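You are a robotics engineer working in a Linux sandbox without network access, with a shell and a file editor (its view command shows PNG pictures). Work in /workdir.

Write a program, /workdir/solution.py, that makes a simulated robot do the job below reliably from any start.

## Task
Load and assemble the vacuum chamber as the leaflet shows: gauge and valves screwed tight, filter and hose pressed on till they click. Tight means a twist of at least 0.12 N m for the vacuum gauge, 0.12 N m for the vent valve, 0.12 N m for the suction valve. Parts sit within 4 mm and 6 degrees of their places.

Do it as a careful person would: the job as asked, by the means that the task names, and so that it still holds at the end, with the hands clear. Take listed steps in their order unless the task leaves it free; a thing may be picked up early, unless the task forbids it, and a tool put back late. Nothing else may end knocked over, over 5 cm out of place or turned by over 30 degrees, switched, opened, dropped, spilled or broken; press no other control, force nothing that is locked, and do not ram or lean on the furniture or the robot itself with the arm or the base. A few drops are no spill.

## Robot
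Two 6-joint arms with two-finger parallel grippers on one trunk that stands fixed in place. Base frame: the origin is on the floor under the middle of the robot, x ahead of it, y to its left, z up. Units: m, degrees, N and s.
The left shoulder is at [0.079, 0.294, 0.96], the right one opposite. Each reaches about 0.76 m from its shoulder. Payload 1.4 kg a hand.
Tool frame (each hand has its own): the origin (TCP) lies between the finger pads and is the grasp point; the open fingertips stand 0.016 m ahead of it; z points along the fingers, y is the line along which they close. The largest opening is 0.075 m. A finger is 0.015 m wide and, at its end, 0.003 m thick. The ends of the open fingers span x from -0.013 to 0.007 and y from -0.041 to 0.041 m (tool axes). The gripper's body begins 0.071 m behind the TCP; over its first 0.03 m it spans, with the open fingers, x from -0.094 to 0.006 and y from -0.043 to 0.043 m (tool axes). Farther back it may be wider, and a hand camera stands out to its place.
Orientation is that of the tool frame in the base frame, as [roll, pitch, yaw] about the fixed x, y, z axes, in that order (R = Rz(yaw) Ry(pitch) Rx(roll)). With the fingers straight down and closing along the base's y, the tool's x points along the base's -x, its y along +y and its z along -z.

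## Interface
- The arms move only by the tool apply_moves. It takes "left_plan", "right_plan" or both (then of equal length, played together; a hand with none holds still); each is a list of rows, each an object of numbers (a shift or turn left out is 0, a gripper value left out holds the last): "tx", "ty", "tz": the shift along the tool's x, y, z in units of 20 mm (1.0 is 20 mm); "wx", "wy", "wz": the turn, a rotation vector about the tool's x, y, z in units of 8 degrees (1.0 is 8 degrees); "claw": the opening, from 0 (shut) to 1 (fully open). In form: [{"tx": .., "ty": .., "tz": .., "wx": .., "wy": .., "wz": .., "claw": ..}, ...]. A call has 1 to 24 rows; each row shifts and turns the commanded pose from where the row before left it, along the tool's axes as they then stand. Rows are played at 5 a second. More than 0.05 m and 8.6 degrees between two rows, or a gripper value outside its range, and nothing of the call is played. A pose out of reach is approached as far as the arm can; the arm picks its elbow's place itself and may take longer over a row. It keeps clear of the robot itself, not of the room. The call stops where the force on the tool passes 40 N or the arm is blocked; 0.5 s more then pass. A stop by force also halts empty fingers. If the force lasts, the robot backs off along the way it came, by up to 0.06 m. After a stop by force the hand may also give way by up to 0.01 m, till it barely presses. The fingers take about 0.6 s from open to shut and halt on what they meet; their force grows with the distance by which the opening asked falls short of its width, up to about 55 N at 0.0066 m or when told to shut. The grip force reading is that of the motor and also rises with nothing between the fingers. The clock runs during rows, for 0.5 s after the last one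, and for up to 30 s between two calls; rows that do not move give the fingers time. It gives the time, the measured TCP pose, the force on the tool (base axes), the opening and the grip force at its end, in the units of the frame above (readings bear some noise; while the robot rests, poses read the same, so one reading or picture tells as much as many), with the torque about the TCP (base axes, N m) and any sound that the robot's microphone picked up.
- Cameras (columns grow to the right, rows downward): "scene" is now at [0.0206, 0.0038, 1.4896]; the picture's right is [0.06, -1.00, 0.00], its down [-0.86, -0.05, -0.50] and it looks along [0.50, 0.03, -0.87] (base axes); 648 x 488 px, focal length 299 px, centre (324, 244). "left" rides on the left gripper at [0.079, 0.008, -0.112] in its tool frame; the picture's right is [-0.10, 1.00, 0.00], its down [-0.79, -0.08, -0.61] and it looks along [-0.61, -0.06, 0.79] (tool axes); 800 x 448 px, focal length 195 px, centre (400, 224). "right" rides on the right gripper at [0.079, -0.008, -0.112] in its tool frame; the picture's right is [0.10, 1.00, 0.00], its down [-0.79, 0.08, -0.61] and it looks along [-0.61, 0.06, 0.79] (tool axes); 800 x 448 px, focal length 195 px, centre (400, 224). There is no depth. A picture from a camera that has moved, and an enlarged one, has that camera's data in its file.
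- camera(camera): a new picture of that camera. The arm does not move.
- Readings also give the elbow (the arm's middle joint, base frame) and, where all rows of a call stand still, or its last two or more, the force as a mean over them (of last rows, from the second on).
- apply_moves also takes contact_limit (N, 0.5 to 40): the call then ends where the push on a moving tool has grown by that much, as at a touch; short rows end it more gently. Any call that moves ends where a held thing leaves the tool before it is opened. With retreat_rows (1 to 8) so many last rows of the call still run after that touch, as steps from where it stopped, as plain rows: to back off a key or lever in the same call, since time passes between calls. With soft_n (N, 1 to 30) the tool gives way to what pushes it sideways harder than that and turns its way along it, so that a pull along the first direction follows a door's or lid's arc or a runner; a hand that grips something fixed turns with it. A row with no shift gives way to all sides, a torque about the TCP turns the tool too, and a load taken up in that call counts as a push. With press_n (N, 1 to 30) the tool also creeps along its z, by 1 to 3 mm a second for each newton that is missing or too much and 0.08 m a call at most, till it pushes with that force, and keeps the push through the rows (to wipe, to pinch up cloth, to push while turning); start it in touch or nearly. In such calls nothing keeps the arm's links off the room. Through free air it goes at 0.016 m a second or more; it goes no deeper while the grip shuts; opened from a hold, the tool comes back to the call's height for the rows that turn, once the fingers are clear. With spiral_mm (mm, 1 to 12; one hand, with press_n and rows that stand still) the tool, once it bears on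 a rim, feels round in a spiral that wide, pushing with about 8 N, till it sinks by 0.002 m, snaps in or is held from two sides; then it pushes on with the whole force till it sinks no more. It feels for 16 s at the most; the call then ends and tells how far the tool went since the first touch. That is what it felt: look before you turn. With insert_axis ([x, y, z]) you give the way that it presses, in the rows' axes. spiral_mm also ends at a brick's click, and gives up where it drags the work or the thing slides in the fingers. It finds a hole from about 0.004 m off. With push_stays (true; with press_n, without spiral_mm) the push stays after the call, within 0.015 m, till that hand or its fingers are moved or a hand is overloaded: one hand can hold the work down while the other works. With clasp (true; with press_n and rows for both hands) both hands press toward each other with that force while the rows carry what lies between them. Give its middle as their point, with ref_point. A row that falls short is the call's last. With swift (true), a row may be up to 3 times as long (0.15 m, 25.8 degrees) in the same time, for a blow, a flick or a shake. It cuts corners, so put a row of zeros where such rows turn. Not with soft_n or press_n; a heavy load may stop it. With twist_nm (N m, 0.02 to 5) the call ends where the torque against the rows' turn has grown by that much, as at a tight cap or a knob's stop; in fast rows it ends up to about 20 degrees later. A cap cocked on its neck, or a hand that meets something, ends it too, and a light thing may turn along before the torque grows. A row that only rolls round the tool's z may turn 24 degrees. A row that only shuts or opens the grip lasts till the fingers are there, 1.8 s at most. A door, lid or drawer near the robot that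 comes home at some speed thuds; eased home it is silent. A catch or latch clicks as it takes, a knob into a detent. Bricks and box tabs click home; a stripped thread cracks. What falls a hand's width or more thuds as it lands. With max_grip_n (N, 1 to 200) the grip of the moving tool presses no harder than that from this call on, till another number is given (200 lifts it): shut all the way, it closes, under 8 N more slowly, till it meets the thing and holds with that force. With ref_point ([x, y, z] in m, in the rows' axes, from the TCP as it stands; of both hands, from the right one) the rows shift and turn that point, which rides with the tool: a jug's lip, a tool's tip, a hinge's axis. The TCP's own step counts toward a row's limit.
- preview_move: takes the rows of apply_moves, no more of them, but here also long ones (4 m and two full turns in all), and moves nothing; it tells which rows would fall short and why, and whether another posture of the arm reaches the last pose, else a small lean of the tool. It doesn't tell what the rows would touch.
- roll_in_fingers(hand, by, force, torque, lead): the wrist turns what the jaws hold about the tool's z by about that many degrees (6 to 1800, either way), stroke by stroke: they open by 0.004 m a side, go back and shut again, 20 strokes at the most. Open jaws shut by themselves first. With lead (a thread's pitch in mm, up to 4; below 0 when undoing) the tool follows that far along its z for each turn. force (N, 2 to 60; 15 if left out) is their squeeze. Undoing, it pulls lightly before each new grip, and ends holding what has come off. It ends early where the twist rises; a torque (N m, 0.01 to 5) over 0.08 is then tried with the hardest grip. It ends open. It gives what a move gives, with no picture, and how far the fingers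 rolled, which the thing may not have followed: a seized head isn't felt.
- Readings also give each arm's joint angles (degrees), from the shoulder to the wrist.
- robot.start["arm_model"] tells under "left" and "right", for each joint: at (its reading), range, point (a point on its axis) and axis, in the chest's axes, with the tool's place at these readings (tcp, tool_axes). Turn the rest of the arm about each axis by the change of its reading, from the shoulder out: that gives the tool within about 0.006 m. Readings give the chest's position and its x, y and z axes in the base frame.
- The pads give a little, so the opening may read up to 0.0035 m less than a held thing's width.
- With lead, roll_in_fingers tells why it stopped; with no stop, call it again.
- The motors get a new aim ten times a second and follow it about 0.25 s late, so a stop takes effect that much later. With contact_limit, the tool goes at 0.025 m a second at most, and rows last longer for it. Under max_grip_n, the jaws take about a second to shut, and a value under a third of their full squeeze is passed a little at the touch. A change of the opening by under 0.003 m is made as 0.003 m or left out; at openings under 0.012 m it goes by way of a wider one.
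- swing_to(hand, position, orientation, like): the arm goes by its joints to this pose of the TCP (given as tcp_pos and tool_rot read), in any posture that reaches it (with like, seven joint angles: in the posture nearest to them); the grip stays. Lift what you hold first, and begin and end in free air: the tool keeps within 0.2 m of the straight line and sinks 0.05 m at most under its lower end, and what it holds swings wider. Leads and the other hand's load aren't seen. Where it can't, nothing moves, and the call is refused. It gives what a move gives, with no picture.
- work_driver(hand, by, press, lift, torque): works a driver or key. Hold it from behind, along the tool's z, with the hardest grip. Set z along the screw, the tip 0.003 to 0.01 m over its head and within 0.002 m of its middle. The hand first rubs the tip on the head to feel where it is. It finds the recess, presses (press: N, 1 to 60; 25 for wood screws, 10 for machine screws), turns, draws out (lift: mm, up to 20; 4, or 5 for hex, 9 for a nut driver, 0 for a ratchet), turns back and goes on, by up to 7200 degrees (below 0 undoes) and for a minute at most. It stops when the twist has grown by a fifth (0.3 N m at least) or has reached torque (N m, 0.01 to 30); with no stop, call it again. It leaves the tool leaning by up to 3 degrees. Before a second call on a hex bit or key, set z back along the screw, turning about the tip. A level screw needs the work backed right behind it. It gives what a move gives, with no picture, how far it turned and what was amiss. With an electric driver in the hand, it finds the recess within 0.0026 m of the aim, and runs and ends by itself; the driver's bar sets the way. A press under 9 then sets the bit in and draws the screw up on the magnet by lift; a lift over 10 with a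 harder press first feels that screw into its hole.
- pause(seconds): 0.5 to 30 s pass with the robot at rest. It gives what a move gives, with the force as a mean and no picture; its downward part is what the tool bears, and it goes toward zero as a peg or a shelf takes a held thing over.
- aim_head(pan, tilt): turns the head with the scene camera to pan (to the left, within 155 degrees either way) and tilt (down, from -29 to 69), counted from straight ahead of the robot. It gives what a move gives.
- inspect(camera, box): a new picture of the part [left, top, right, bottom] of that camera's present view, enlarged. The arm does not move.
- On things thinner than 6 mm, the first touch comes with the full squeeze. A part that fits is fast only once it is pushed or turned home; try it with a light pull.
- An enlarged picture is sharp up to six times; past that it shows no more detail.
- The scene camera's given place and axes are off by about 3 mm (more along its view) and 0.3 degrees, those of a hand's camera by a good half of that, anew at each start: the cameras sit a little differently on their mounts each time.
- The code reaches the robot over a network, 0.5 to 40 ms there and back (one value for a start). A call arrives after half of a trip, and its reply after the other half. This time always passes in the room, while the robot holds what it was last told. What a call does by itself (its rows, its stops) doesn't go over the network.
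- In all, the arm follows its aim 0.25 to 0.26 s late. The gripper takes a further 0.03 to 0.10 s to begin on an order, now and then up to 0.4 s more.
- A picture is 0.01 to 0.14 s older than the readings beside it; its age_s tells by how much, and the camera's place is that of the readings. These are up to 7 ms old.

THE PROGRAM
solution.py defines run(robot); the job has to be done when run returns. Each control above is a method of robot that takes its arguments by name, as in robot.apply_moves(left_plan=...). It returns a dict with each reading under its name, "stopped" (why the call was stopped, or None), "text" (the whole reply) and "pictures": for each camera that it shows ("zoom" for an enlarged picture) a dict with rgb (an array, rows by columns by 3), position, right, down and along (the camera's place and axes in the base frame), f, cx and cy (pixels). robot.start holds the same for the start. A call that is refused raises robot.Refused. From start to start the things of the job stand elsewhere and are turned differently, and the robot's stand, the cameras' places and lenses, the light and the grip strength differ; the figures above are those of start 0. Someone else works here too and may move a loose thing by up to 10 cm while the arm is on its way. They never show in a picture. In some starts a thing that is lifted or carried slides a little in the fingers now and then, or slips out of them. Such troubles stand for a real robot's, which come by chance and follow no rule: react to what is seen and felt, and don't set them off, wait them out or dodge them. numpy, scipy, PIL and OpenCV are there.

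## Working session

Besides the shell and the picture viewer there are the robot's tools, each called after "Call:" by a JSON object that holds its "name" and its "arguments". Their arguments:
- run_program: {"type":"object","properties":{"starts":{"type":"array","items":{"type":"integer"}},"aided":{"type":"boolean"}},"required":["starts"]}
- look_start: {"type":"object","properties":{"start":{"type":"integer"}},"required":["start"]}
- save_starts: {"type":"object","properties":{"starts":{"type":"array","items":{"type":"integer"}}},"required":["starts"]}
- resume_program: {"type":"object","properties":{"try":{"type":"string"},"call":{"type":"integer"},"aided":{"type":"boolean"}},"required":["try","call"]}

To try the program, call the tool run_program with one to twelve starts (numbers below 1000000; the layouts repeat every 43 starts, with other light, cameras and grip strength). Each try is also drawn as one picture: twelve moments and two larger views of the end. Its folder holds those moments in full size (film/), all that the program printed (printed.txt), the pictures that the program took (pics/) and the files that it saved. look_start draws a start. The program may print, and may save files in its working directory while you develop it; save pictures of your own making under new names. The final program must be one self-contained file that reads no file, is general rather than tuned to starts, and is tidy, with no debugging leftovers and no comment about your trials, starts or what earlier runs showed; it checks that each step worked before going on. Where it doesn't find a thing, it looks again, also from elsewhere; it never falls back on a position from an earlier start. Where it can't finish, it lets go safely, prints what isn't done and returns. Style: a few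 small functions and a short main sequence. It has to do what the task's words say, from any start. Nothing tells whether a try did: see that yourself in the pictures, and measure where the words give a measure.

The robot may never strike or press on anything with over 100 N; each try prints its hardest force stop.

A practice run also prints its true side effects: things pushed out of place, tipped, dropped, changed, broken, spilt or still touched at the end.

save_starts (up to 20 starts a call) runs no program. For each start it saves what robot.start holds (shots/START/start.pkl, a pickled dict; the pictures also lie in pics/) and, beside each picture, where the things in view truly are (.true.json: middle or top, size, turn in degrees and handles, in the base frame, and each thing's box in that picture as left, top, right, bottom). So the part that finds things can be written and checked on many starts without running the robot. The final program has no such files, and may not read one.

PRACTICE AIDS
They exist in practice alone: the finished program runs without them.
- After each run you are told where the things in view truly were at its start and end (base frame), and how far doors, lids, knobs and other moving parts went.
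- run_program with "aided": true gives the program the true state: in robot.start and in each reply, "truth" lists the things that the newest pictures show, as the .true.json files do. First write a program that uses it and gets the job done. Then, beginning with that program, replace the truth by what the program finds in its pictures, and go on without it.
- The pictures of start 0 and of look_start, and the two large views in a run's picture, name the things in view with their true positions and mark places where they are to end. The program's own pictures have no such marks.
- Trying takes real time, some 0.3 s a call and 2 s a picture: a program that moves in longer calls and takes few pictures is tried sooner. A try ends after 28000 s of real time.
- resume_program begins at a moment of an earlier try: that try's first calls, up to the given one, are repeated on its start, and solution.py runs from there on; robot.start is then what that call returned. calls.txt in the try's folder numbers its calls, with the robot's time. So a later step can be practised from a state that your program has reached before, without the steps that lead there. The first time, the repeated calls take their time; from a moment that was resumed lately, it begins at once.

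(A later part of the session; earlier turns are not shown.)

View /workdir/v/m.jpg

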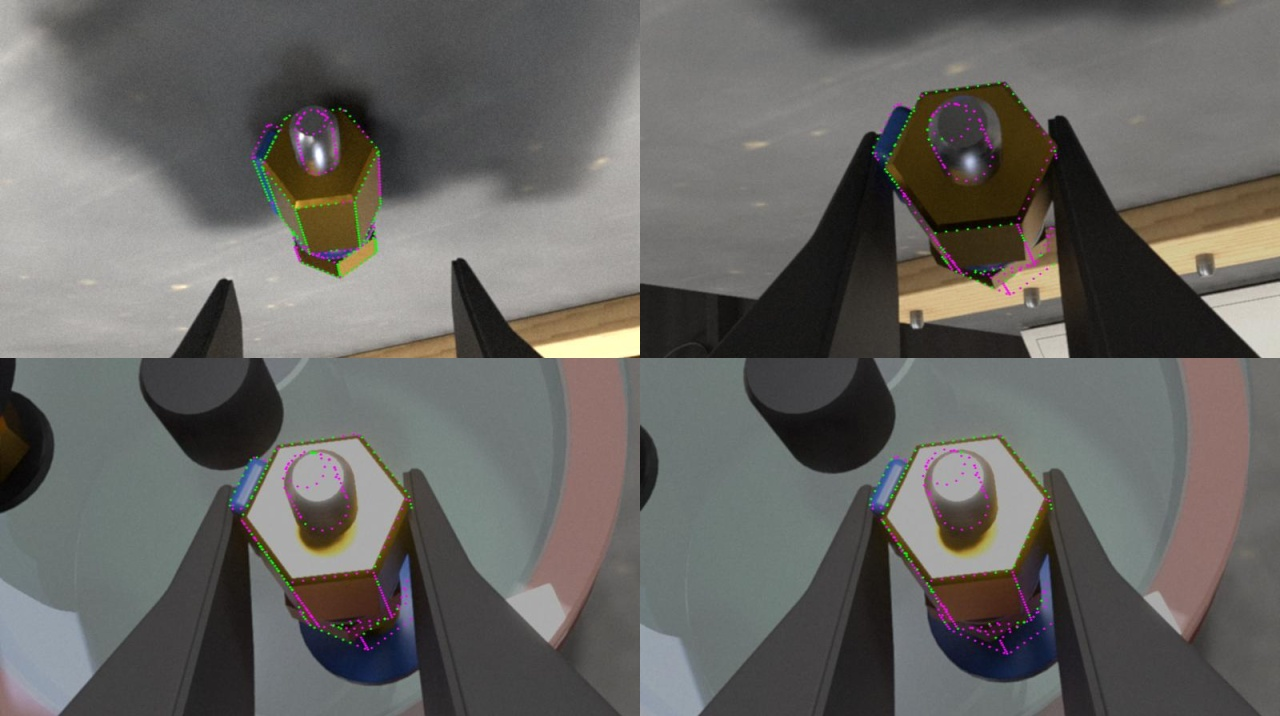

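```bash
cd /workdir && wc -l src/*.py && cat src/a_base.py src/f_arm.py
```

```text
  190 src/a_base.py
  190 src/c_shapes.py
  172 src/d_fit.py
   56 src/dev.py
   84 src/e_parts.py
  161 src/f_arm.py
  278 src/g_plan.py
  338 src/h_find.py
  236 src/i_job.py
  226 src/j_steps.py
   77 src/k_main.py
 2008 total
"""Loads and assembles the vacuum chamber as its leaflet shows."""
import math
import re
from contextlib import suppress
from copy import copy
from functools import lru_cache
from itertools import accumulate, product, takewhile

import cv2
import numpy as np
from scipy import ndimage
from scipy.optimize import least_squares
from scipy.spatial import ConvexHull, Delaunay, KDTree
from scipy.spatial.transform import Rotation

UP = np.array([0.0, 0.0, 1.0])
SIDE = {'left': 1.0, 'right': -1.0}


class Trouble(Exception):
    """A step did not work."""


class OutOfReach(Trouble):
    """No hand can take a part as it lies."""


# ---------------------------------------------------------------- geometry

def unit(v):
    v = np.asarray(v, float)
    return v / (np.linalg.norm(v, axis=-1, keepdims=True) + 1e-12)


def length(v):
    return math.hypot(*v)


def flat(v):
    return np.array([v[0], v[1], 0.0])


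def heading(degrees):
    return np.array([np.cos(np.radians(degrees)), np.sin(np.radians(degrees)), 0.0])


def bearing(v):
    return float(np.degrees(np.arctan2(v[1], v[0])))


def wrap(degrees, period=360.0):
    return (degrees + period / 2) % period - period / 2


def angle(a, b):
    return float(np.degrees(np.arccos(np.clip(unit(a) @ unit(b), -1, 1))))


def rot(vector):
    return cv2.Rodrigues(np.array(vector, float))[0]


def turn(axis, degrees):
    return rot(np.multiply(axis, np.radians(degrees) / math.hypot(*axis)))


def rotvec(R):
    return Rotation.from_matrix(R).as_rotvec()


def align(a, b):
    """The shortest turn that takes direction a to direction b."""
    axis = np.cross(unit(a), unit(b))
    return turn(axis if length(axis) > 1e-9 else np.cross(a, [0.6, 0.8, 0.1]), angle(a, b))


def frame(R=None, p=(0, 0, 0)):
    T = np.eye(4)
    T[:3, :3] = np.eye(3) if R is None else R
    T[:3, 3] = p
    return T


def inv(T):
    return frame(T[:3, :3].T, -T[:3, :3].T @ T[:3, 3])


def carry(T, points):
    return np.asarray(points) @ T[:3, :3].T + T[:3, 3]


def shifted(T, by):
    return frame(T[:3, :3], T[:3, 3] + by)


def spun(T, degrees):
    """The pose T turned about its own z."""
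    return T @ frame(turn(UP, degrees))


def yawed(T, degrees):
    """The pose T turned about the vertical through it."""
    return frame(turn(UP, degrees) @ T[:3, :3], T[:3, 3])


def at(x, y, z=0.0):
    return frame(p=np.array([x, y, z]) / 1000)


def blend(A, B, t):
    return frame(A[:3, :3] @ rot(t * rotvec(A[:3, :3].T @ B[:3, :3])), A[:3, 3] + t * (B[:3, 3] - A[:3, 3]))


def gap(A, B):
    """Distance (m) and angle (degrees) between two poses."""
    return length(A[:3, 3] - B[:3, 3]), np.degrees(length(rotvec(A[:3, :3].T @ B[:3, :3])))


def between(poses, metres, degrees):
    """These poses, with so many put in that no step is longer than given."""
    filled = poses[:1]
    for a, b in zip(poses, poses[1:]):
        n = max(1, int(np.ceil((np.array(gap(a, b)) / (metres, degrees)).max())))
        filled += [blend(a, b, k / n) for k in range(1, n + 1)]
    return filled


def tool_down(p, yaw=0.0, pitch=0.0):
    """Fingers down; at yaw 0 the hand camera is toward the robot, and pitch lowers it."""
    return frame(turn(UP, yaw) @ turn([0, 1, 0], 180 - pitch), p)


# ---------------------------------------------------------------- kinematics

JOINT_AXES = np.array([[0, 0, 1], [0, 1, 0], [0, 1, 0], [0, 1, 0], [-1, 0, 0], [0, 0, -1]], float)
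JOINT_POINTS = np.array([[0, 0, -0.0409], [0.02, 0, 0], [0.02, 0, 0.264], [0.265, 0, 0.324],
                         [0.265, 0, 0.25], [0.265, 0, 0.2147]])
JOINT_ZERO = np.array([0, 0, 90, 90, 90, 0.0])
JOINT_RANGE = np.array([[-148, 148], [-88, 118], [24, 175], [-88, 88], [2, 178], [-118, 118.0]])
TWISTS = np.array([np.r_[np.c_[np.cross(np.eye(3), axis), np.cross(point, axis)], np.zeros((1, 4))] for axis, point in zip(JOINT_AXES, JOINT_POINTS)])
TOOL_AT_ZERO = tool_down([0.221, 0, 0.0837])
WRIST_IN_TOOL = np.array([-0.044, 0.0, -0.1663])


def shoulder(hand):
    return np.array([0.06, 0.3 * SIDE[hand], 0.96])


def mirrored(hand, q):
    """Joint angles as the right arm counts them."""
    return np.array([-q[0], q[1], q[2], q[3], 180 - q[4], -q[5]]) if hand == 'left' else np.array(q, float)


def chain(hand, q):
    """Tool pose, joint points and joint axes at the angles q (counted as for the right arm)."""
    angles = np.radians(q - JOINT_ZERO)[:, None, None]
    steps = np.eye(4) + np.sin(angles) * TWISTS + (1 - np.cos(angles)) * (TWISTS @ TWISTS)
    links = np.array(list(accumulate(steps, np.matmul, initial=frame(p=shoulder(hand)))))[1:]
    points, axes = (np.einsum('kij,kj->ki', links[:, :3, :3], x) for x in (JOINT_POINTS, JOINT_AXES))
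    return links[-1] @ TOOL_AT_ZERO, points + links[:, :3, 3], axes


def leverage(hand, q, point=(0, 0, 0)):
    """The torque on each joint of a newton of weight at this point of the tool."""
    T, points, axes = chain(hand, q)
    levers = carry(T, point) - points
    return levers[:, 0] * axes[:, 1] - levers[:, 1] * axes[:, 0]


def solve_arm(hand, T):
    """Joint angles for a tool pose, or None if it is too far."""
    wrist = carry(T, WRIST_IN_TOOL) - shoulder(hand)
    swing = bearing(wrist)
    R = turn(UP, -swing) @ T[:3, :3]
    z = R[:, 2]
    pitch = np.arctan2(-z[0], -z[2])
    side = -np.degrees(np.arcsin(np.clip(z[1], -1, 1)))
    rest = (turn([0, 1, 0], np.degrees(pitch)) @ turn([-1, 0, 0], side)).T @ R @ turn([0, 1, 0], 180)
    x, h = np.hypot(*wrist[:2]) - 0.02 + 0.074 * np.sin(pitch), wrist[2] + 0.074 * np.cos(pitch)
    upper, fore, reach = 0.264, np.hypot(0.245, 0.06), np.hypot(x, h)
    if not abs(upper - fore) + 0.01 < reach < upper + fore - 0.002:
        return None
    lift = np.degrees(np.arctan2(x, h) - np.arccos((upper ** 2 + reach ** 2 - fore ** 2) / (2 * upper * reach)))
    elbow = np.degrees(np.arccos((reach ** 2 - upper ** 2 - fore ** 2) / (2 * upper * fore)) + np.arctan2(0.06, 0.245))
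    return np.array([swing, lift, elbow, np.degrees(pitch) - lift - elbow + 180, 90 + side, -bearing(rest[:, 0])])


def joint_room(q):
    """Degrees that the tightest joint has left; the wrist bends less far when the elbow is stretched."""
    return -99.0 if q is None else float(min(np.minimum(q - JOINT_RANGE[:, 0], JOINT_RANGE[:, 1] - q).min(), 77 + q[2] / 8 - q[3]))
# ---------------------------------------------------------------- the arms

FINGER = [[(6, 0, 16), (6, 3, 16), (-8, 0, 16), (-8, 3, 16), (6, 0, -40), (6, 17, -40), (-67, 0, -40), (-67, 17, -40)],
          [(6, 0, -40), (6, 17, -40), (-67, 0, -40), (-67, 17, -40), (-96, 0, -53), (-96, 22, -53),
           (6, 0, -64), (6, 24, -64), (-96, 0, -64), (-96, 24, -64)]]
FINGERTIP = np.array([(6, 0, 16), (-8, 0, 16)]) / 1000
PALM = [box('black', (-94, 6), (-45, 45), (-101, -60)), box('black', (-78, -10), (-34, 34), (-170, -101)),
        box('black', (58, 98), (-26, 26), (-140, -96)), box('black', (-10, 70), (-18, 18), (-155, -125))]
LINK_RADIUS = 0.045
SAG = np.array([0, 0, 2.0, 4.8, 5.3, 0])
FRICTION = np.array([0.2, 0.72, 0.5, 0.35, 0.35, 0.28])
WIGGLE = np.array([1, 1, -1, 1, 1, 1])
STIFFNESS = np.array([55, 50, 50, 11, 7, 7])
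HOME = np.array([0, 30, 80, 70, 90, 0.0])
ERROR_SPREAD = np.r_[0.6, 0.6, 0.6, 4, 4, 4, [0.005] * 3, spread(0.25, 0.25, 1.5, 2)]


@lru_cache(None)
def gripper(opening):
    """Solids of the hand at this opening (mm), and points on them."""
    fingers = [Solid('black', (np.array(piece) + [0, opening / 2, 0]) * [1, side, 1] / 1000) for side in (1, -1) for piece in FINGER]
    spacings = [0.006, 0.012, 0.006, 0.012] + [0.018] * len(PALM)
    return fingers + PALM, np.vstack([solid.skin(s) for solid, s in zip(fingers + PALM, spacings)])


def sag(hand, q):
    """Degrees by which the hand's weight bends each joint."""
    return SAG * leverage(hand, q, (-0.03, 0, -0.11))


class Arm:
    """One arm. Its poses are true ones: the readings, corrected by the errors that its camera has shown."""

    def __init__(self, robot, hand):
        self.robot, self.hand, self.load, self.held = robot, hand, None, None
        self.note(robot.start)
        self.aim, self.lag = self.read, np.zeros(6)
        self.wide = Picture.of(robot.start['pictures'][hand])
        self.mount = inv(self.read) @ self.wide.camera.T
        self.set_errors(np.zeros(15))

    def note(self, reply):
        get = lambda name: reply[f'{self.hand}_{name}']
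        self.read = frame(Rotation.from_euler('xyz', get('tool_rot'), degrees=True).as_matrix(), get('tcp_pos'))
        self.q = mirrored(self.hand, np.delete(get('joint angles'), 2))
        self.width, self.reply = get('width'), reply
        if self.load and re.search('heard:.*(snap|click)', reply['text']):
            self.load.clicked = True

    def set_errors(self, errors):
        """Offsets of the six joints, a shift of the whole arm, and a twist of the camera on its mount."""
        self.errors, self.offsets = errors, errors[:6]
        self.shift = errors[6:9] + (chain(self.hand, HOME)[0] - chain(self.hand, HOME + errors[:6])[0])[:3, 3]
        self.eye = self.mount @ frame(rot(errors[9:12]), errors[12:])

    def pose(self, q):
        return shifted(chain(self.hand, q + self.offsets + sag(self.hand, q))[0], self.shift)

    def posture(self, T):
        """The joint readings that put the tool truly at T, or None."""
        q = solve_arm(self.hand, shifted(T, -self.shift))
        return None if q is None else q - self.offsets - sag(self.hand, q)

    def corrected(self, q, read):
        return self.pose(q) @ inv(chain(self.hand, q)[0]) @ read

    @property
    def tool(self):
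        return self.corrected(self.q, self.read)

    def bodies(self):
        """The hand and the links, as they block a camera's view."""
        joints = chain(self.hand, self.q)[1]
        links = [Body(frame(align(UP, b - a), a), [Round('white', (-40, 1000 * length(b - a) + 30), 1000 * LINK_RADIUS)])
                 for a, b in zip(joints[1:4], joints[2:5])]
        return [Body(self.tool, gripper(round(self.width * 1000))[0]), *links]

    def look(self, points=None):
        """A picture of the hand's camera, enlarged on these points if any are given."""
        self.wide.camera.T = self.tool @ self.eye
        if points is None:
            picture = Picture.of(self.robot.camera(camera=self.hand)['pictures'][self.hand])
        else:
            picture = Picture.of(self.robot.inspect(camera=self.hand, box=self.wide.box_around(points))['pictures']['zoom'])
        picture.camera = Body(self.wide.camera.T)
        return picture

    def play(self, aims, opening=None, **options):
        """Takes the aim through these poses (as they are read); tells why it was stopped, if it was."""
        poses = between([self.aim, *aims], 0.045, 8.3)
        claw = {} if opening is None else {'claw': float(np.clip(opening / 0.075, 0, 1))}
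        for k in range(0, len(poses) - 1, 24):
            part = poses[k:k + 25]
            moves = [inv(a) @ b for a, b in zip(part, part[1:])]
            values = [np.r_[m[:3, 3] / 0.02, np.degrees(rotvec(m[:3, :3])) / 8].round(5).tolist() for m in moves]
            rows = [dict(zip(('tx', 'ty', 'tz', 'wx', 'wy', 'wz'), v), **claw) for v in values]
            self.note(self.robot.apply_moves(**{self.hand + '_plan': rows}, **options))
            stopped = self.reply['stopped'] or ('out of reach' if 'out of reach' in self.reply['text'] else None)
            if stopped:
                return self.recover(stopped)
            self.aim = part[-1]

    def recover(self, stopped):
        """Makes the pose at which the arm was stopped its aim."""
        position, orientation, joints = ([float(x) for x in self.reply[f'{self.hand}_{name}']] for name in ('tcp_pos', 'tool_rot', 'joint angles'))
        self.aim = self.read
        with suppress(self.robot.Refused):
            self.note(self.robot.swing_to(hand=self.hand, position=position, orientation=orientation, like=joints))
        if 'left the tool' in stopped and self.load and not self.load.clicked:
            lost, self.load = self.load, None
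            raise Trouble(f'the {lost.name} has slipped out of the fingers')
        return stopped

    def aim_for(self, q, drive=0.0, press=0.0):
        """The aim that brings the joints to q against their friction, driven this way, and bears down with press (N)."""
        give = np.degrees(press * leverage(self.hand, q) / STIFFNESS)
        return chain(self.hand, np.clip(q + self.lag + drive * FRICTION + give, *JOINT_RANGE.T))[0]

    def aims_along(self, poses, press=0.0):
        postures = [self.posture(T) for T in poses]
        if any(q is None for q in postures) or min(map(joint_room, postures)) < min(0, joint_room(postures[0])) - 2:
            raise Trouble(f'a pose is out of the {self.hand} arm\'s reach')
        steps = np.diff(postures, axis=0)
        return [self.aim_for(q, np.tanh(20 * step / (np.abs(step).max() + 1e-6)), press) for q, step in zip(postures[1:], steps)]

    def line(self, goal, step=0.015, press=0.0, **options):
        """Goes straight to the true pose goal."""
        return self.play(self.aims_along(between([self.tool, goal], step, 7), press), **options)

    def raised(self, T, height):
        """The pose T raised by that height, or by as much of it as the arm can."""
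        return next((top for top in (shifted(T, share * height * UP) for share in (1, 0.8, 0.6, 0.4, 0.2)) if joint_room(self.posture(top)) > 1), T)

    def rise(self, height):
        return self.line(self.raised(self.tool, height), 0.01)

    def nudge_to(self, goal):
        """Makes good a small miss."""
        for _ in range(3):
            if gap(self.tool, goal)[0] > 0.0015:
                self.line(goal, 0.002)
                self.lag += 0.5 * (self.posture(goal) - self.posture(self.tool))

    def creep(self, goal, tolerance=0.001, point=(0, 0, 0)):
        """Comes down onto the goal again and again, learning the joints' lag, till this point of the tool is in its place."""
        top = self.raised(goal, 0.015)
        for k in range(6):
            down = self.aims_along(between([top, goal], 0.003, 7))
            wiggle = [self.aim_for(self.posture(top), size * (-1) ** n * WIGGLE) for n, size in enumerate(np.linspace(3, 0.6, 8))]
            if self.play([self.aim_for(self.posture(top)), *wiggle, *down]):
                raise Trouble(f'the {self.hand} hand was stopped')
            miss = carry(self.tool, point) - carry(goal, point)
            if length(miss * [1, 1, 0.4]) < tolerance * (1 + 0.15 * k):
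                return
            self.lag += (self.posture(goal) - self.posture(self.tool)) * (0.6 if k else 1)

    def relax(self):
        self.play([self.aim_for(self.q)])

    def grip(self, opening, squeeze=200):
        self.play([self.aim] * 2, opening, max_grip_n=squeeze)
```

```bash
cd /workdir && cat src/g_plan.py src/i_job.py
```

```text
# ---------------------------------------------------------------- the workplace, and ways through it

HOVER = 0.04
PARKED = np.array([65, 0, 100, 65, 90, 0.0])


class Bench:
    """The robot, and what it knows of its workplace."""

    def __init__(self, robot):
        self.robot, self.hose, self.spots, self.area, self.misses = robot, Cloud([]), [], None, []
        self.arms = [Arm(robot, hand) for hand in SIDE]
        self.parts = {part.name: part for part in kit()}
        self.table = Body(frame(p=TABLE * UP), [box('grey', (150, 1000), (-900, 900), (-100, 0))])
        self.trunk = Body(np.eye(4), [box('grey', (-300, 171), (-425, 425), (850, 900)), box('black', (-100, 50), (-60, 60), (900, 1500))])

    def known(self, *without):
        return [part for part in self.parts.values() if part.T is not None and part not in without]

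    def obstacles(self, *without):
        return [body for body in (self.trunk, self.table, self.hose, *self.known()) if body not in without]

    def blockers(self, *without):
        return [*self.known(*without), *(body for arm in self.arms for body in arm.bodies())]

    def chamber(self):
        """The pot and what has been put in and on it."""
        return [part for part in self.known() if part.base or part.name == 'pot']


def clearance(points, radii, obstacles, least=0.04):
    """The least gap between these balls and the obstacles, if it is under least."""
    radii = np.broadcast_to(radii, len(points))
    for body in obstacles:
        away = points - body.middle
        near = np.einsum('ij,ij->i', away, away) < (body.radius + least + radii) ** 2
        if near.any():
            least = min(least, (body.distance(points[near]) - radii[near]).min())
    return least


def arm_balls(arm, q, T, opening):
    """Balls that stand for the forearm, the wrist and the hand; the fingertips may come nearer to things than the rest."""
    joints, points = chain(arm.hand, q)[1], gripper(round(opening * 1000))[1]
    links = np.vstack([np.linspace(joints[2], joints[3], 7), np.linspace(joints[3], joints[4], 3)])
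    radii = np.interp(points[:, 2], [-0.1, -0.04, 0.01], [0.008, 0.003, -0.002])
    return np.vstack([links, carry(T, points)]), np.r_[np.full(len(links), LINK_RADIUS), radii]


def strain(arm, T, height=0.03):
    """How near the arm comes to its limits at the pose T and that high over it; infinite if it can't get there."""
    if T[2, 2] > -0.3 or T[2, 0] < -0.8 or abs(T[2, 1]) > 0.3 or joint_room(q := arm.posture(T)) < 3:
        return np.inf
    over = arm.posture(shifted(T, height * UP))
    room = min(joint_room(q), joint_room(over))
    return np.inf if room < 3 or q[2] < 31 else max(0, 1 - room / 15) + max(0, 0.7 - over[2] / 60) + (angle(T[:3, 2], -UP) / 70) ** 2 + 2 * abs(T[2, 1])


def crowding(arm, T, opening, obstacles):
    """How near the arm comes to things at the pose T; infinite if it would touch them. A grasp that has been taken is judged mildly."""
    q = arm.posture(T)
    free = 0 if q is None else clearance(*arm_balls(arm, q, T, opening), obstacles, 0.008)
    return np.inf if free < (0.0005 if arm.load else 0.0025) else 1 - free / 0.008


class Grasp:
    """A way to hold a part: the tool's pose in the part's frame, and how wide the fingers come and go."""

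    def __init__(self, arm, part, pose, width, opening, cost):
        self.arm, self.part, self.pose, self.width, self.opening, self.cost = arm, part, pose, width, opening, cost


def pinches(part):
    """Poses of the tool in the part's frame, each with the width that it pinches and a cost. Dear are those across its ends, and those that show the coupler end on."""
    level = bearing(part.T[2, :3]) if abs(part.axis[2]) < 0.98 else 0
    for spin in range(0, 360, 15):
        around = spun(np.eye(4), level + spin)
        for pitch, (k, (out, height, width)) in product(LEVEL if part.level else ANY_PITCH, enumerate(part.holds)):
            end_on = part.spare is not None and -55 < pitch < -15
            yield around @ tool_down([0, out / 1000, height / 1000], 0, pitch), width, 0.2 * k + 0.6 * end_on
        for roll in () if part.level else (90, -90):
            yield spun(around @ tool_down(part.pivot[2] * UP, 0, 90), roll), 2000 * part.pivot[2], 0.5


def grasps(bench, part):
    """The ways to take a part as it lies, the best first; those that a hand is close to already are preferred."""
    found, obstacles = [], bench.obstacles(part)
    lowest = part.hull[:, 2].min()
    resting = shifted(part.T, UP * (TABLE - lowest if lowest < TABLE + 0.005 else 0))
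    for (deep, width, worse), arm in product(pinches(part), bench.arms):
        T = resting @ deep
        effort = worse + strain(arm, T) + 0.5 * (not hovers(arm, T)) + missed_before(bench, T) if T[2, 2] < -0.55 else np.inf
        for back, extra in product((0, 4, 7, 9, 10.5, 12), (24, 13, 7)) if effort < np.inf else ():
            pose, opening = deep @ at(0, 0, -back), min(width + extra, 75) / 1000
            if carry(resting @ pose, FINGERTIP)[:, 2].min() < TABLE + 0.0007 or part.pinched(pose, width):
                continue
            cost = effort + back / 10 + 8 / extra + crowding(arm, resting @ pose, opening, obstacles)
            if cost < np.inf and clearance(*arm_balls(arm, arm.posture(T), part.T @ pose, opening), [part]) > 0.002:
                found.append(Grasp(arm, part, pose, width / 1000, opening, cost))
                break
    return sorted(found, key=lambda grasp: grasp.cost)


def snatches(bench, part, point):
    """Rough grasps that get this point, on the part or on its hose, between the fingertips; the best first."""
    found, obstacles = [], bench.obstacles(part, bench.hose)
    for yaw, pitch, roll, arm in product(range(0, 360, 10), range(-40, 51, 10), (0, 11, -11), bench.arms):
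        T = tool_down(point, yaw, pitch) @ frame(turn([1, 0, 0], roll))
        T = shifted(T, T[:3, 2] * (TABLE + 0.001 + abs(roll) / 4000 - carry(T, FINGERTIP)[:, 2].min()) / T[2, 2])
        if (cost := strain(arm, T) + abs(pitch) / 60) < np.inf and crowding(arm, T, 0.032, obstacles) < np.inf:
            opening = next((o for o in (0.032, 0.042, 0.054, 0.068) if crowding(arm, T, o, [part, bench.hose]) < 0.5), None)
            if opening and (cost := cost + 40 * opening + crowding(arm, T, opening, obstacles) + missed_before(bench, T)) < np.inf:
                found.append(Grasp(arm, part, inv(part.T) @ T, opening - 0.009, opening, cost))
    return sorted(found, key=lambda grasp: grasp.cost)[:40]


def missed_before(bench, T):
    return sum(length(T[:3, 3] - miss[:3, 3]) < 0.02 and abs(T[:3, 1] @ miss[:3, 1]) > 0.9 for miss in bench.misses)


def hovers(arm, T):
    """Whether the tool is over the pose T."""
    return gap(arm.tool, T)[1] < 16 and length(flat(arm.tool[:3, 3] - T[:3, 3])) < 0.035


def best_move(bench, options, goals):
    """The grasp and the goal (one of these poses of the part, each with a cost) that go best together, or None."""
    best, least, goals = None, np.inf, sorted(goals, key=lambda pair: pair[1])
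    ups = np.reshape([goal[2, :3] for goal, _ in goals], (-1, 3))
    for grasp in options:
        obstacles, leans = bench.obstacles(grasp.part), ups @ grasp.pose[:3, :3]
        for k in np.flatnonzero((np.abs(leans[:, 1]) < 0.2) & (leans[:, 2] < -0.3)):
            goal, cost = goals[k][0], grasp.cost + goals[k][1]
            if cost < least and (cost := cost + strain(grasp.arm, goal @ grasp.pose, grasp.part.hover[0])) < least:
                cost += crowding(grasp.arm, goal @ grasp.pose, grasp.width + 0.009, obstacles)
                best, least = ((grasp, goal), cost) if cost < least else (best, least)
    return best


def free_spots(bench, part, near):
    """Spots on the bench with room for the part, each with a cost that grows with its distance from a point. The hose stays on its side of the pot."""
    spots, divide = [], bench.parts['pot'].p[1]
    side = np.sign((bench.hose.points[:, 1] - divide).sum()) * (part.spare is not None)
    for spot in [flat(part.p) + TABLE * UP] * part.level + list(bench.spots):
        room = clearance(carry(frame(p=spot), part.skin), 0, bench.obstacles(part, bench.table), 0.06)
        if room > (0.006 if part.level else 0.03) and side * (spot[1] - divide) > -0.03 and all(length(spot - other) > 0.05 for other, _ in spots):
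            spots.append((spot, 30 * (0.06 - room) + 3 * length(spot - near)))
    return spots


def stopovers(bench, part, goals):
    """Poses on the bench, each with a cost, from which a part is easier to bring to one of the goals."""
    obstacles, (_, height, width), poses = bench.obstacles(part), part.holds[0], []

    def effort(arm, point, yaw, pitch):
        T = tool_down(point, yaw, pitch)
        return min(20, (cost := strain(arm, T)) + (cost < np.inf and crowding(arm, T, (width + 15) / 1000, obstacles)))

    last = {(arm, pitch): min(effort(arm, goals[0][0][:3, 3] + height / 1000 * UP, yaw, pitch) for yaw in range(0, 360, 15))
            for arm in bench.arms for pitch in (25, -50)}
    for spot, cost in free_spots(bench, part, goals[0][0][:3, 3]):
        standing = min(last[arm, 25] + effort(arm, spot + height / 1000 * UP, bearing(spot - shoulder(arm.hand)), 25) for arm in bench.arms)
        for spin in range(0, 360, 15):
            T = frame(turn(UP, spin), spot)
            poses.append((T, cost + standing + (min(gap(T, goal)[1] for goal, _ in goals) / 40 if len(goals) < 3 else 0)))
        for yaw in () if part.level else range(0, 360, 20):
            lying = min(last[arm, -50] + effort(arm, spot + 0.016 * UP, yaw, 40) + abs(wrap(yaw - bearing(spot - shoulder(arm.hand)))) / 90 for arm in bench.arms)
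            for tilt, spin in product((part.rests[0], 105), (75, 90, 105, 255, 270, 285) if part.spare else range(0, 360, 15)):
                poses.append((lying_at(part, spot, turn(UP, yaw + 180) @ turn([0, 1, 0], tilt) @ turn(UP, spin)), cost + lying + tilt / 10))
    return poses


def lying_at(part, spot, R):
    return frame(R, flat(spot - R @ part.pivot) + (TABLE + 0.002 - (part.corners @ R[2]).min()) * UP)


def by_stopover(bench, part, options, goals):
    """The best move to a stopover; if possible to one from which a goal is reached in one more."""
    def without(T):
        """The poses unlike T; those that only stand or lie like it are made dearer."""
        return [(other, cost + 0.4 * (abs(other[2, 2] - T[2, 2]) < 0.5)) for other, cost in poses
                if length(other[:3, 3] - T[:3, 3]) > 0.04 or other[:3, 2] @ T[:3, 2] < 0.7 or (part.level and other[:3, 0] @ T[:3, 0] < 0.9)]

    poses, first, here = stopovers(bench, part, goals), None, part.T
    poses = without(here)
    for _ in range(7):
        if (move := best_move(bench, options[:60], poses)) is None:
            break
        first, T = first or move, move[1]
        settled = T[:3, :3] if T[2, 2] > 0.9 else turn(np.cross(UP, T[:3, 2]), part.rests[0] - angle(T[:3, 2], UP)) @ T[:3, :3]
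        part.T = lying_at(part, carry(T, part.pivot), settled)
        onward, part.T = best_move(bench, [grasp for grasp in grasps(bench, part) if grasp.cost < 3.3], goals), here
        if onward:
            return move
        poses = without(T)
    return first


def best_stroke(bench, part, axis):
    """The arm that takes a fitting farthest clockwise round this point in one go, its tool's first pose, and the turn."""
    obstacles, (_, height, width), best = bench.obstacles(part), part.holds[0], (0, None, [])
    for arm, pitch in product(bench.arms, range(0, 56, 5)):
        front, run = bearing(axis - shoulder(arm.hand)), []
        for yaw in range(130, -131, -5):
            T = tool_down(axis + height / 1000 * UP, front + yaw, pitch)
            free = joint_room(q := arm.posture(T)) > 5 and q[2] > 35 and crowding(arm, T, (width + 20) / 1000, obstacles) < 0.3
            run = run + [T] if free else []
            worth = min(5 * len(run), 185) - 1.5 * pitch + 90
            if len(run) > 6 and worth > best[0]:
                best = worth, arm, run
    if not best[1]:
        raise Trouble(f'no arm can turn the {part.name}')
    _, arm, run = best
    return arm, run[max(0, len(run) - 37) // 2], min(180, 5 * len(run) - 5)


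def lifted(arm, T, height, lean):
    """A posture with the tool at that height, drawn in and leaning out (by no more than lean) as far as that needs."""
    outward = unit(flat(T[:3, 3] - shoulder(arm.hand)))
    for k in range(25):
        R = turn(np.cross(outward, UP), min(2.5 * k, lean)) @ T[:3, :3]
        q = arm.posture(frame(R, flat(T[:3, 3]) + height * UP - outward * k * (0.006 if lean < 90 else 0.002)))
        if joint_room(q) > 1.5:
            return q


def route(arm, stations, lean):
    """Postures, a row apart, on the way through these; a load leans by no more than so many degrees."""
    path = []
    for a, b in zip(stations, stations[1:]):
        distance, degrees = gap(arm.pose(a), arm.pose(b))
        n = int(max(distance / 0.036, degrees / 7.5, np.abs(b - a).max() / 7.5)) + 1
        path += list(np.linspace(a, b, n + 1)[1:])
    for k, T in enumerate(map(arm.pose, path[:-1]) if lean < 90 else ()):
        if (over := angle(axis := (T @ arm.held)[:3, 2], UP) - lean) > 0:
            path[k] = arm.posture(frame(turn(np.cross(axis, UP), over) @ T[:3, :3], T[:3, 3]))
    return path if min(map(joint_room, path)) > min(0.5, joint_room(stations[0]) - 1) else None


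def way_free(arm, q, opening, obstacles):
    T = arm.pose(q)
    points, radii = arm_balls(arm, q, T, opening)
    if arm.load:
        points, radii = np.vstack([points, carry(T @ arm.held, arm.load.skin)]), np.r_[radii, np.zeros(len(arm.load.skin))]
    return clearance(points, radii, obstacles)


def travel(bench, arm, goal, opening=None):
    """Takes the tool to the goal, over whatever stands in the way."""
    start, end = arm.posture(arm.tool), arm.posture(goal)
    if start is None or joint_room(end) < 0.5:
        raise Trouble(f'a pose is out of the {arm.hand} arm\'s reach')
    obstacles, wide = bench.obstacles(arm.load), max(arm.width, opening or 0)
    ends = [(arm.pose(q)[:3, 3], way_free(arm, q, wide, obstacles)) for q in (start, end)]
    best, shortfall = None, np.inf
    leans, top = (5, 15, 28) if arm.load and arm.load.level else [90], max(p[2] for p, _ in ends)
    for lean, ahead, rise in product(leans, (0, 0.29), (None, 0, 0.03, 0.06, 0.09, 0.12, 0.16, 0.2)):
        over = [lifted(arm, shifted(T, [max(0, ahead - T[0, 3]), 0, 0]), top + rise, lean) for T in (arm.tool, goal) if rise is not None]
        path = None if any(q is None for q in over) else route(arm, [start, *over, end], lean)
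        if path:
            needs = [min(0.03, *(free + 0.25 * length(arm.pose(q)[:3, 3] - p) - 0.004 for p, free in ends)) for q in path]
            lack = max(need - way_free(arm, q, wide, obstacles) for q, need in zip(path, needs))
            best, shortfall = (path, lack) if lack < shortfall else (best, shortfall)
        if shortfall <= 0:
            break
    if shortfall > 0.02:
        raise Trouble(f'the {arm.hand} arm finds no free way')
    arm.lag = np.zeros(6)
    stopped = arm.play([chain(arm.hand, q)[0] for q in best + best[-1:] * 2], opening)
    if stopped:
        raise Trouble(f'the {arm.hand} arm was stopped: {stopped}')


def park(bench, *arms):
    for arm in arms or bench.arms:
        goal = arm.pose(PARKED * [SIDE[arm.hand], 1, 1, 1, 1, 1])
        if gap(arm.tool, goal)[0] > 0.03:
            travel(bench, arm, goal)
# ---------------------------------------------------------------- taking and placing

SLIDES = [frame(turn([0, 1, 0], tilt), (x, 0, z)) for tilt, (x, z) in
          product((0, 14, -14, 28, -28), ((0, 0), (0, 0.008), (0.008, 0), (-0.008, 0)))]


def inspect_part(bench, arm, part):
    """Measures a loose part with the hand's camera."""
    picture = arm.look(part.middle + (part.hull - part.middle) * (1 + 0.02 / part.radius))
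    blockers, before, middle = bench.blockers(part), part.T, part.middle
    score, T = settle(picture, part, blockers, 8, 10 if part.level else 180), part.T
    for tilts in (part.rests, PROPPED * (not part.level)):
        if tilts and score < (0.45 if part.level else 0.65 if tilts is part.rests else 0.5):
            anew = try_at(picture, part, middle, 0.03, before[2, 3] if part.level else middle[2] - 0.014, blockers, tilts)
            score, T = (anew, part.T) if anew > score else (score, T)
    part.T, part.score = T if score > 0.33 else before, score
    if score <= 0.33:
        raise Trouble(f'the {part.name} is not where it was')
    part.sharp = agreement(picture, part, blockers)


def fit_load(picture, part, T, blockers):
    """Fits a part in the hand to the picture, from the pose T on; gives how well its edges agree, and its pose."""
    part.T, keyed = T, len(part.spins) > 1
    fit([picture], [part], {part: spread(6, 8 * keyed, 4, 4)}, blockers, (8, 4, 2))
    if keyed and not part.level:
        spin_to_fit(picture, part, blockers, 45)
    fit([picture], [part], {part: spread(3, 5 * keyed, 2, 2)}, blockers, (2, 1, 0.5))
    return agreement(picture, part, blockers), part.T


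def inspect_load(bench, arm):
    """Measures how the part lies in the fingers; if it fits worse than before, it may have slid."""
    part, best = arm.load, (0, None)
    part.T = arm.tool @ arm.held
    picture, blockers = arm.look(part.middle + (part.hull - part.middle) * (1 + 0.006 / part.radius)), bench.blockers(part)
    for k, slide in enumerate(SLIDES):
        sharp, T = fit_load(picture, part, arm.tool @ slide @ arm.held, blockers)
        best = (sharp, T) if sharp > best[0] * 1.08 else best
        if best[0] > max(0.85 * part.sharp, 0.35):
            break
    part.sharp, part.T = best if best[0] > 0.3 else (0, arm.tool @ arm.held)
    if not part.sharp:
        raise Trouble(f'the {part.name} has slid in the fingers')
    arm.held = inv(arm.tool) @ part.T


def inspect_chamber(bench, arm, base, doubt=0.004):
    """Measures the chamber, and most closely this part of it."""
    chamber, keyed = bench.chamber(), len(base.spins) > 1
    picture, blockers = arm.look(np.vstack([part.hull for part in chamber])), bench.blockers()
    shift, missed = best_shift(picture, chamber, blockers, (TABLE - bench.parts['pot'].p[2]) * (doubt > 0.003) / 2 * UP, doubt)
    if missed > 0.7:
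        raise Trouble(f'the {base.name} is not where it was')
    for part in chamber:
        part.T = shifted(part.T, shift)
    fit([picture], [base], {base: spread(0, 700 * doubt * keyed, 0.7, 0.4)}, blockers, (3, 1.5, 0.8) if keyed else (1, 0.7))


def hover_over(grasp):
    """The tool's pose over a grasp, with the fingertips clear of the part."""
    T = grasp.part.T @ grasp.pose
    return shifted(T, UP * np.clip(grasp.part.hull[:, 2].max() + 0.026 - T[2, 3], 0.025, 0.05))


def approach(bench, part, choose):
    """Brings a hand over the part, till the grasp that is chosen after a close look is the one that it hovers over."""
    for looks in range(5):
        if (move := choose(grasps(bench, part))) is None:
            raise OutOfReach(f'no hand can take the {part.name} toward its place')
        grasp, goal = move
        if looks and hovers(grasp.arm, part.T @ grasp.pose):
            return grasp, goal
        park(bench, *(arm for arm in bench.arms if arm is not grasp.arm))
        travel(bench, grasp.arm, grasp.arm.raised(hover_over(grasp), 0.015), grasp.opening)
        inspect_part(bench, grasp.arm, part)
    raise Trouble(f'no grasp on the {part.name} holds up to a close look')


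def pick(bench, grasp, lift=HOVER):
    arm, part = grasp.arm, grasp.part
    for _ in range(3):
        arm.creep(hover_over(grasp), 0.0015)
        before = part.T
        inspect_part(bench, arm, part)
        if len(part.spins) > 1 and not part.level:
            grasp.pose = spun(np.eye(4), bearing((inv(part.T) @ before)[:3, 0])) @ grasp.pose
        if gap(part.T, before)[0] < 0.003:
            break
    stopped = arm.line(part.T @ grasp.pose, 0.005, opening=grasp.opening, contact_limit=12)
    if not stopped or gap(arm.tool, part.T @ grasp.pose)[0] < 0.004:
        arm.grip(0, part.squeeze)
    if abs(arm.width - grasp.width + 0.002) > 0.005:
        bench.misses.append(part.T @ grasp.pose)
        raise Trouble(f'the fingers missed the {part.name}')
    arm.load, arm.held, part.origin = part, inv(arm.tool) @ part.T, part.T
    if arm.rise(lift) or arm.width < 0.005:
        raise Trouble(f'the {part.name} did not come up')
    inspect_load(bench, arm)


def let_go(arm, lift=HOVER):
    """Opens the fingers a little and takes them up and away."""
    if arm.load:
        arm.load.T, arm.load = arm.tool @ arm.held, None
    arm.lag = np.zeros(6)
    arm.relax()
    arm.grip(arm.width + 0.012)
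    arm.rise(lift)


def take_hold(bench, part):
    """Grips a part where it stands, as straight from above as can be; gives the arm."""
    def choose(options):
        return min(((grasp, None) for grasp in options), key=lambda move: move[0].cost + 5 * move[0].pose[2, 2], default=None)

    grasp, _ = approach(bench, part, choose)
    pick(bench, grasp, 0)
    return grasp.arm


def lay_down(bench, arm, goal):
    travel(bench, arm, arm.raised(goal @ inv(arm.held), 0.035))
    inspect_load(bench, arm)
    arm.creep(shifted(goal, 0.012 * UP) @ inv(arm.held), 0.002)
    arm.line(shifted(goal, -0.003 * UP) @ inv(arm.held), 0.003)
    part = arm.load
    let_go(arm)
    part.T = goal


def move_roughly(bench, grasp, goal, lift=HOVER):
    """Grips something without a close look, and takes it to the goal."""
    arm, part, down = grasp.arm, grasp.part, -0.002 * UP
    park(bench, *(other for other in bench.arms if other is not arm))
    travel(bench, arm, hover_over(grasp), grasp.opening)
    arm.creep(hover_over(grasp), 0.002)
    arm.line(shifted(part.T @ grasp.pose, down), 0.005, contact_limit=10)
    arm.grip(0, 20)
    if arm.width < 0.003:
        bench.misses.append(part.T @ grasp.pose)
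        raise Trouble(f'the fingers missed the {part.name}')
    arm.load, arm.held, part.origin = part, inv(arm.tool) @ part.T, part.T
    arm.rise(lift)
    travel(bench, arm, arm.raised(goal @ inv(arm.held), lift))
    arm.line(shifted(goal @ inv(arm.held), -down), 0.005, contact_limit=10)
    let_go(arm)


def shift_aside(bench, part):
    """Takes a small part that cannot be gripped well, if need be by its hose, to where it can."""
    here, hose = part.T, bench.hose.spaced(part.middle, 0.045, 0.25) if part.spare else []
    ends = [part.middle + share * part.pivot[2] * part.axis for share in (0, 0.7, -0.7)]
    options = next(filter(None, (snatches(bench, part, point) for point in [*ends, *hose])), [])
    goals = [(shifted(yawed(here, yaw), flat(spot - part.middle)), cost + abs(yaw) / 60)
             for spot, cost in free_spots(bench, part, part.middle) if length(spot - part.middle) > 0.06 for yaw in range(-90, 91, 30)]
    for _ in range(8):
        if (move := best_move(bench, options, goals)) is None:
            break
        part.T = move[1]
        onward, part.T = grasps(bench, part), here
        if len(onward) > 10:
            return move_roughly(bench, *move)
        goals = [(goal, cost) for goal, cost in goals if length(goal[:3, 3] - move[1][:3, 3]) > 0.04]
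    raise Trouble(f'no hand can get at the {part.name}')


def fetch(bench, part, goals):
    """Picks a part up, by way of other places if that is needed; gives the arm, and the goal that it can bring the part to."""
    def choose(options):
        return best_move(bench, options, goals) or by_stopover(bench, part, options, goals)

    for _ in range(4):
        grasp, _ = approach(bench, part, choose)
        pick(bench, grasp)
        arm = grasp.arm
        if (move := choose([Grasp(arm, part, inv(arm.held), arm.width, arm.width, 0)])) is None:
            raise Trouble(f'the {part.name} cannot be set down as it is held')
        if any(move[1] is goal for goal, _ in goals):
            return arm, move[1]
        lay_down(bench, arm, move[1])
    raise Trouble(f'the {part.name} comes no nearer to its place')


def line_up(bench, arm, base, offset):
    """Brings the part in the hand exactly over its place, at this offset from the base. A wide part first stays aside to clear the view."""
    part, top = arm.load, arm.raised(base.T @ offset @ inv(arm.held), arm.load.hover[0])
    asides = [shifted(top, 0.05 * heading(bearing(-top[:3, 0]) + way)) for way in (0, 50, -50, 100, -100) if part.radius > 0.07]
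    travel(bench, arm, next((T for T in asides if joint_room(arm.posture(T)) > 3 and crowding(arm, T, arm.width, bench.obstacles(part)) == 0), top))
    for k in range(5):
        inspect_load(bench, arm)
        inspect_chamber(bench, arm, base, 0.0015 if k else 0.004)
        place = base.T @ offset
        if k and length(flat(part.p - place[:3, 3])) < 0.0007 + 0.0002 * k and angle(part.axis, UP) < 1.5:
            return
        arm.creep(shifted(place, part.hover[1] * UP) @ inv(arm.held), 0.0008, arm.held[:3, 3])


def bring(bench, part, base, offsets):
    """Fetches a part and holds it over one of these places on the base, each with a cost; gives the arm and the place."""
    arm, goal = fetch(bench, part, [(base.T @ offset, cost) for offset, cost in offsets])
    offset = inv(base.T) @ goal
    line_up(bench, arm, base, offset)
    return arm, offset


def any_turn(offset):
    return [(spun(offset, spin), 0) for spin in range(0, 360, 10)]


def sits(bench, arm, part, base, offset, limits=(0.0035, 0.003, 3)):
    """Whether the hand's camera sees a part, which has been let go, in its place: no more aside, too high or tilted than the limits."""
    inspect_chamber(bench, arm, base)
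    part.T = base.T @ offset
    picture, blockers = arm.look(part.hull), bench.blockers(part)
    for reaches in ((5, 2.5), (1.5, 0.8)):
        fit([picture], [part], {part: spread(3, 10 * (len(part.spins) > 1), 3, 3)}, blockers, reaches)
    if agreement(picture, part, blockers) < 0.25:
        raise Trouble(f'the {part.name} is not seen in its place')
    miss = inv(base.T @ offset) @ part.T
    if np.greater([length(miss[:2, 3]), miss[2, 3], angle(miss[:3, 2], UP)], limits).any():
        return False
    part.T = base.T @ offset @ frame(turn(UP, bearing(miss[:3, 0])), flat(carry(miss, 1.5 * part.pivot[2] * UP)))
    return True


def seat(bench, part, base, offsets):
    """Sets a part into one of these places on the base."""
    for _ in range(3):
        arm, offset = bring(bench, part, base, offsets)
        arm.line(shifted(base.T @ offset, -0.002 * UP) @ inv(arm.held), 0.004)
        let_go(arm, max(part.hover[0] - 0.02, HOVER))
        if sits(bench, arm, part, base, offset):
            part.base = base
            return
    raise Trouble(f'the {part.name} does not sit right')
```

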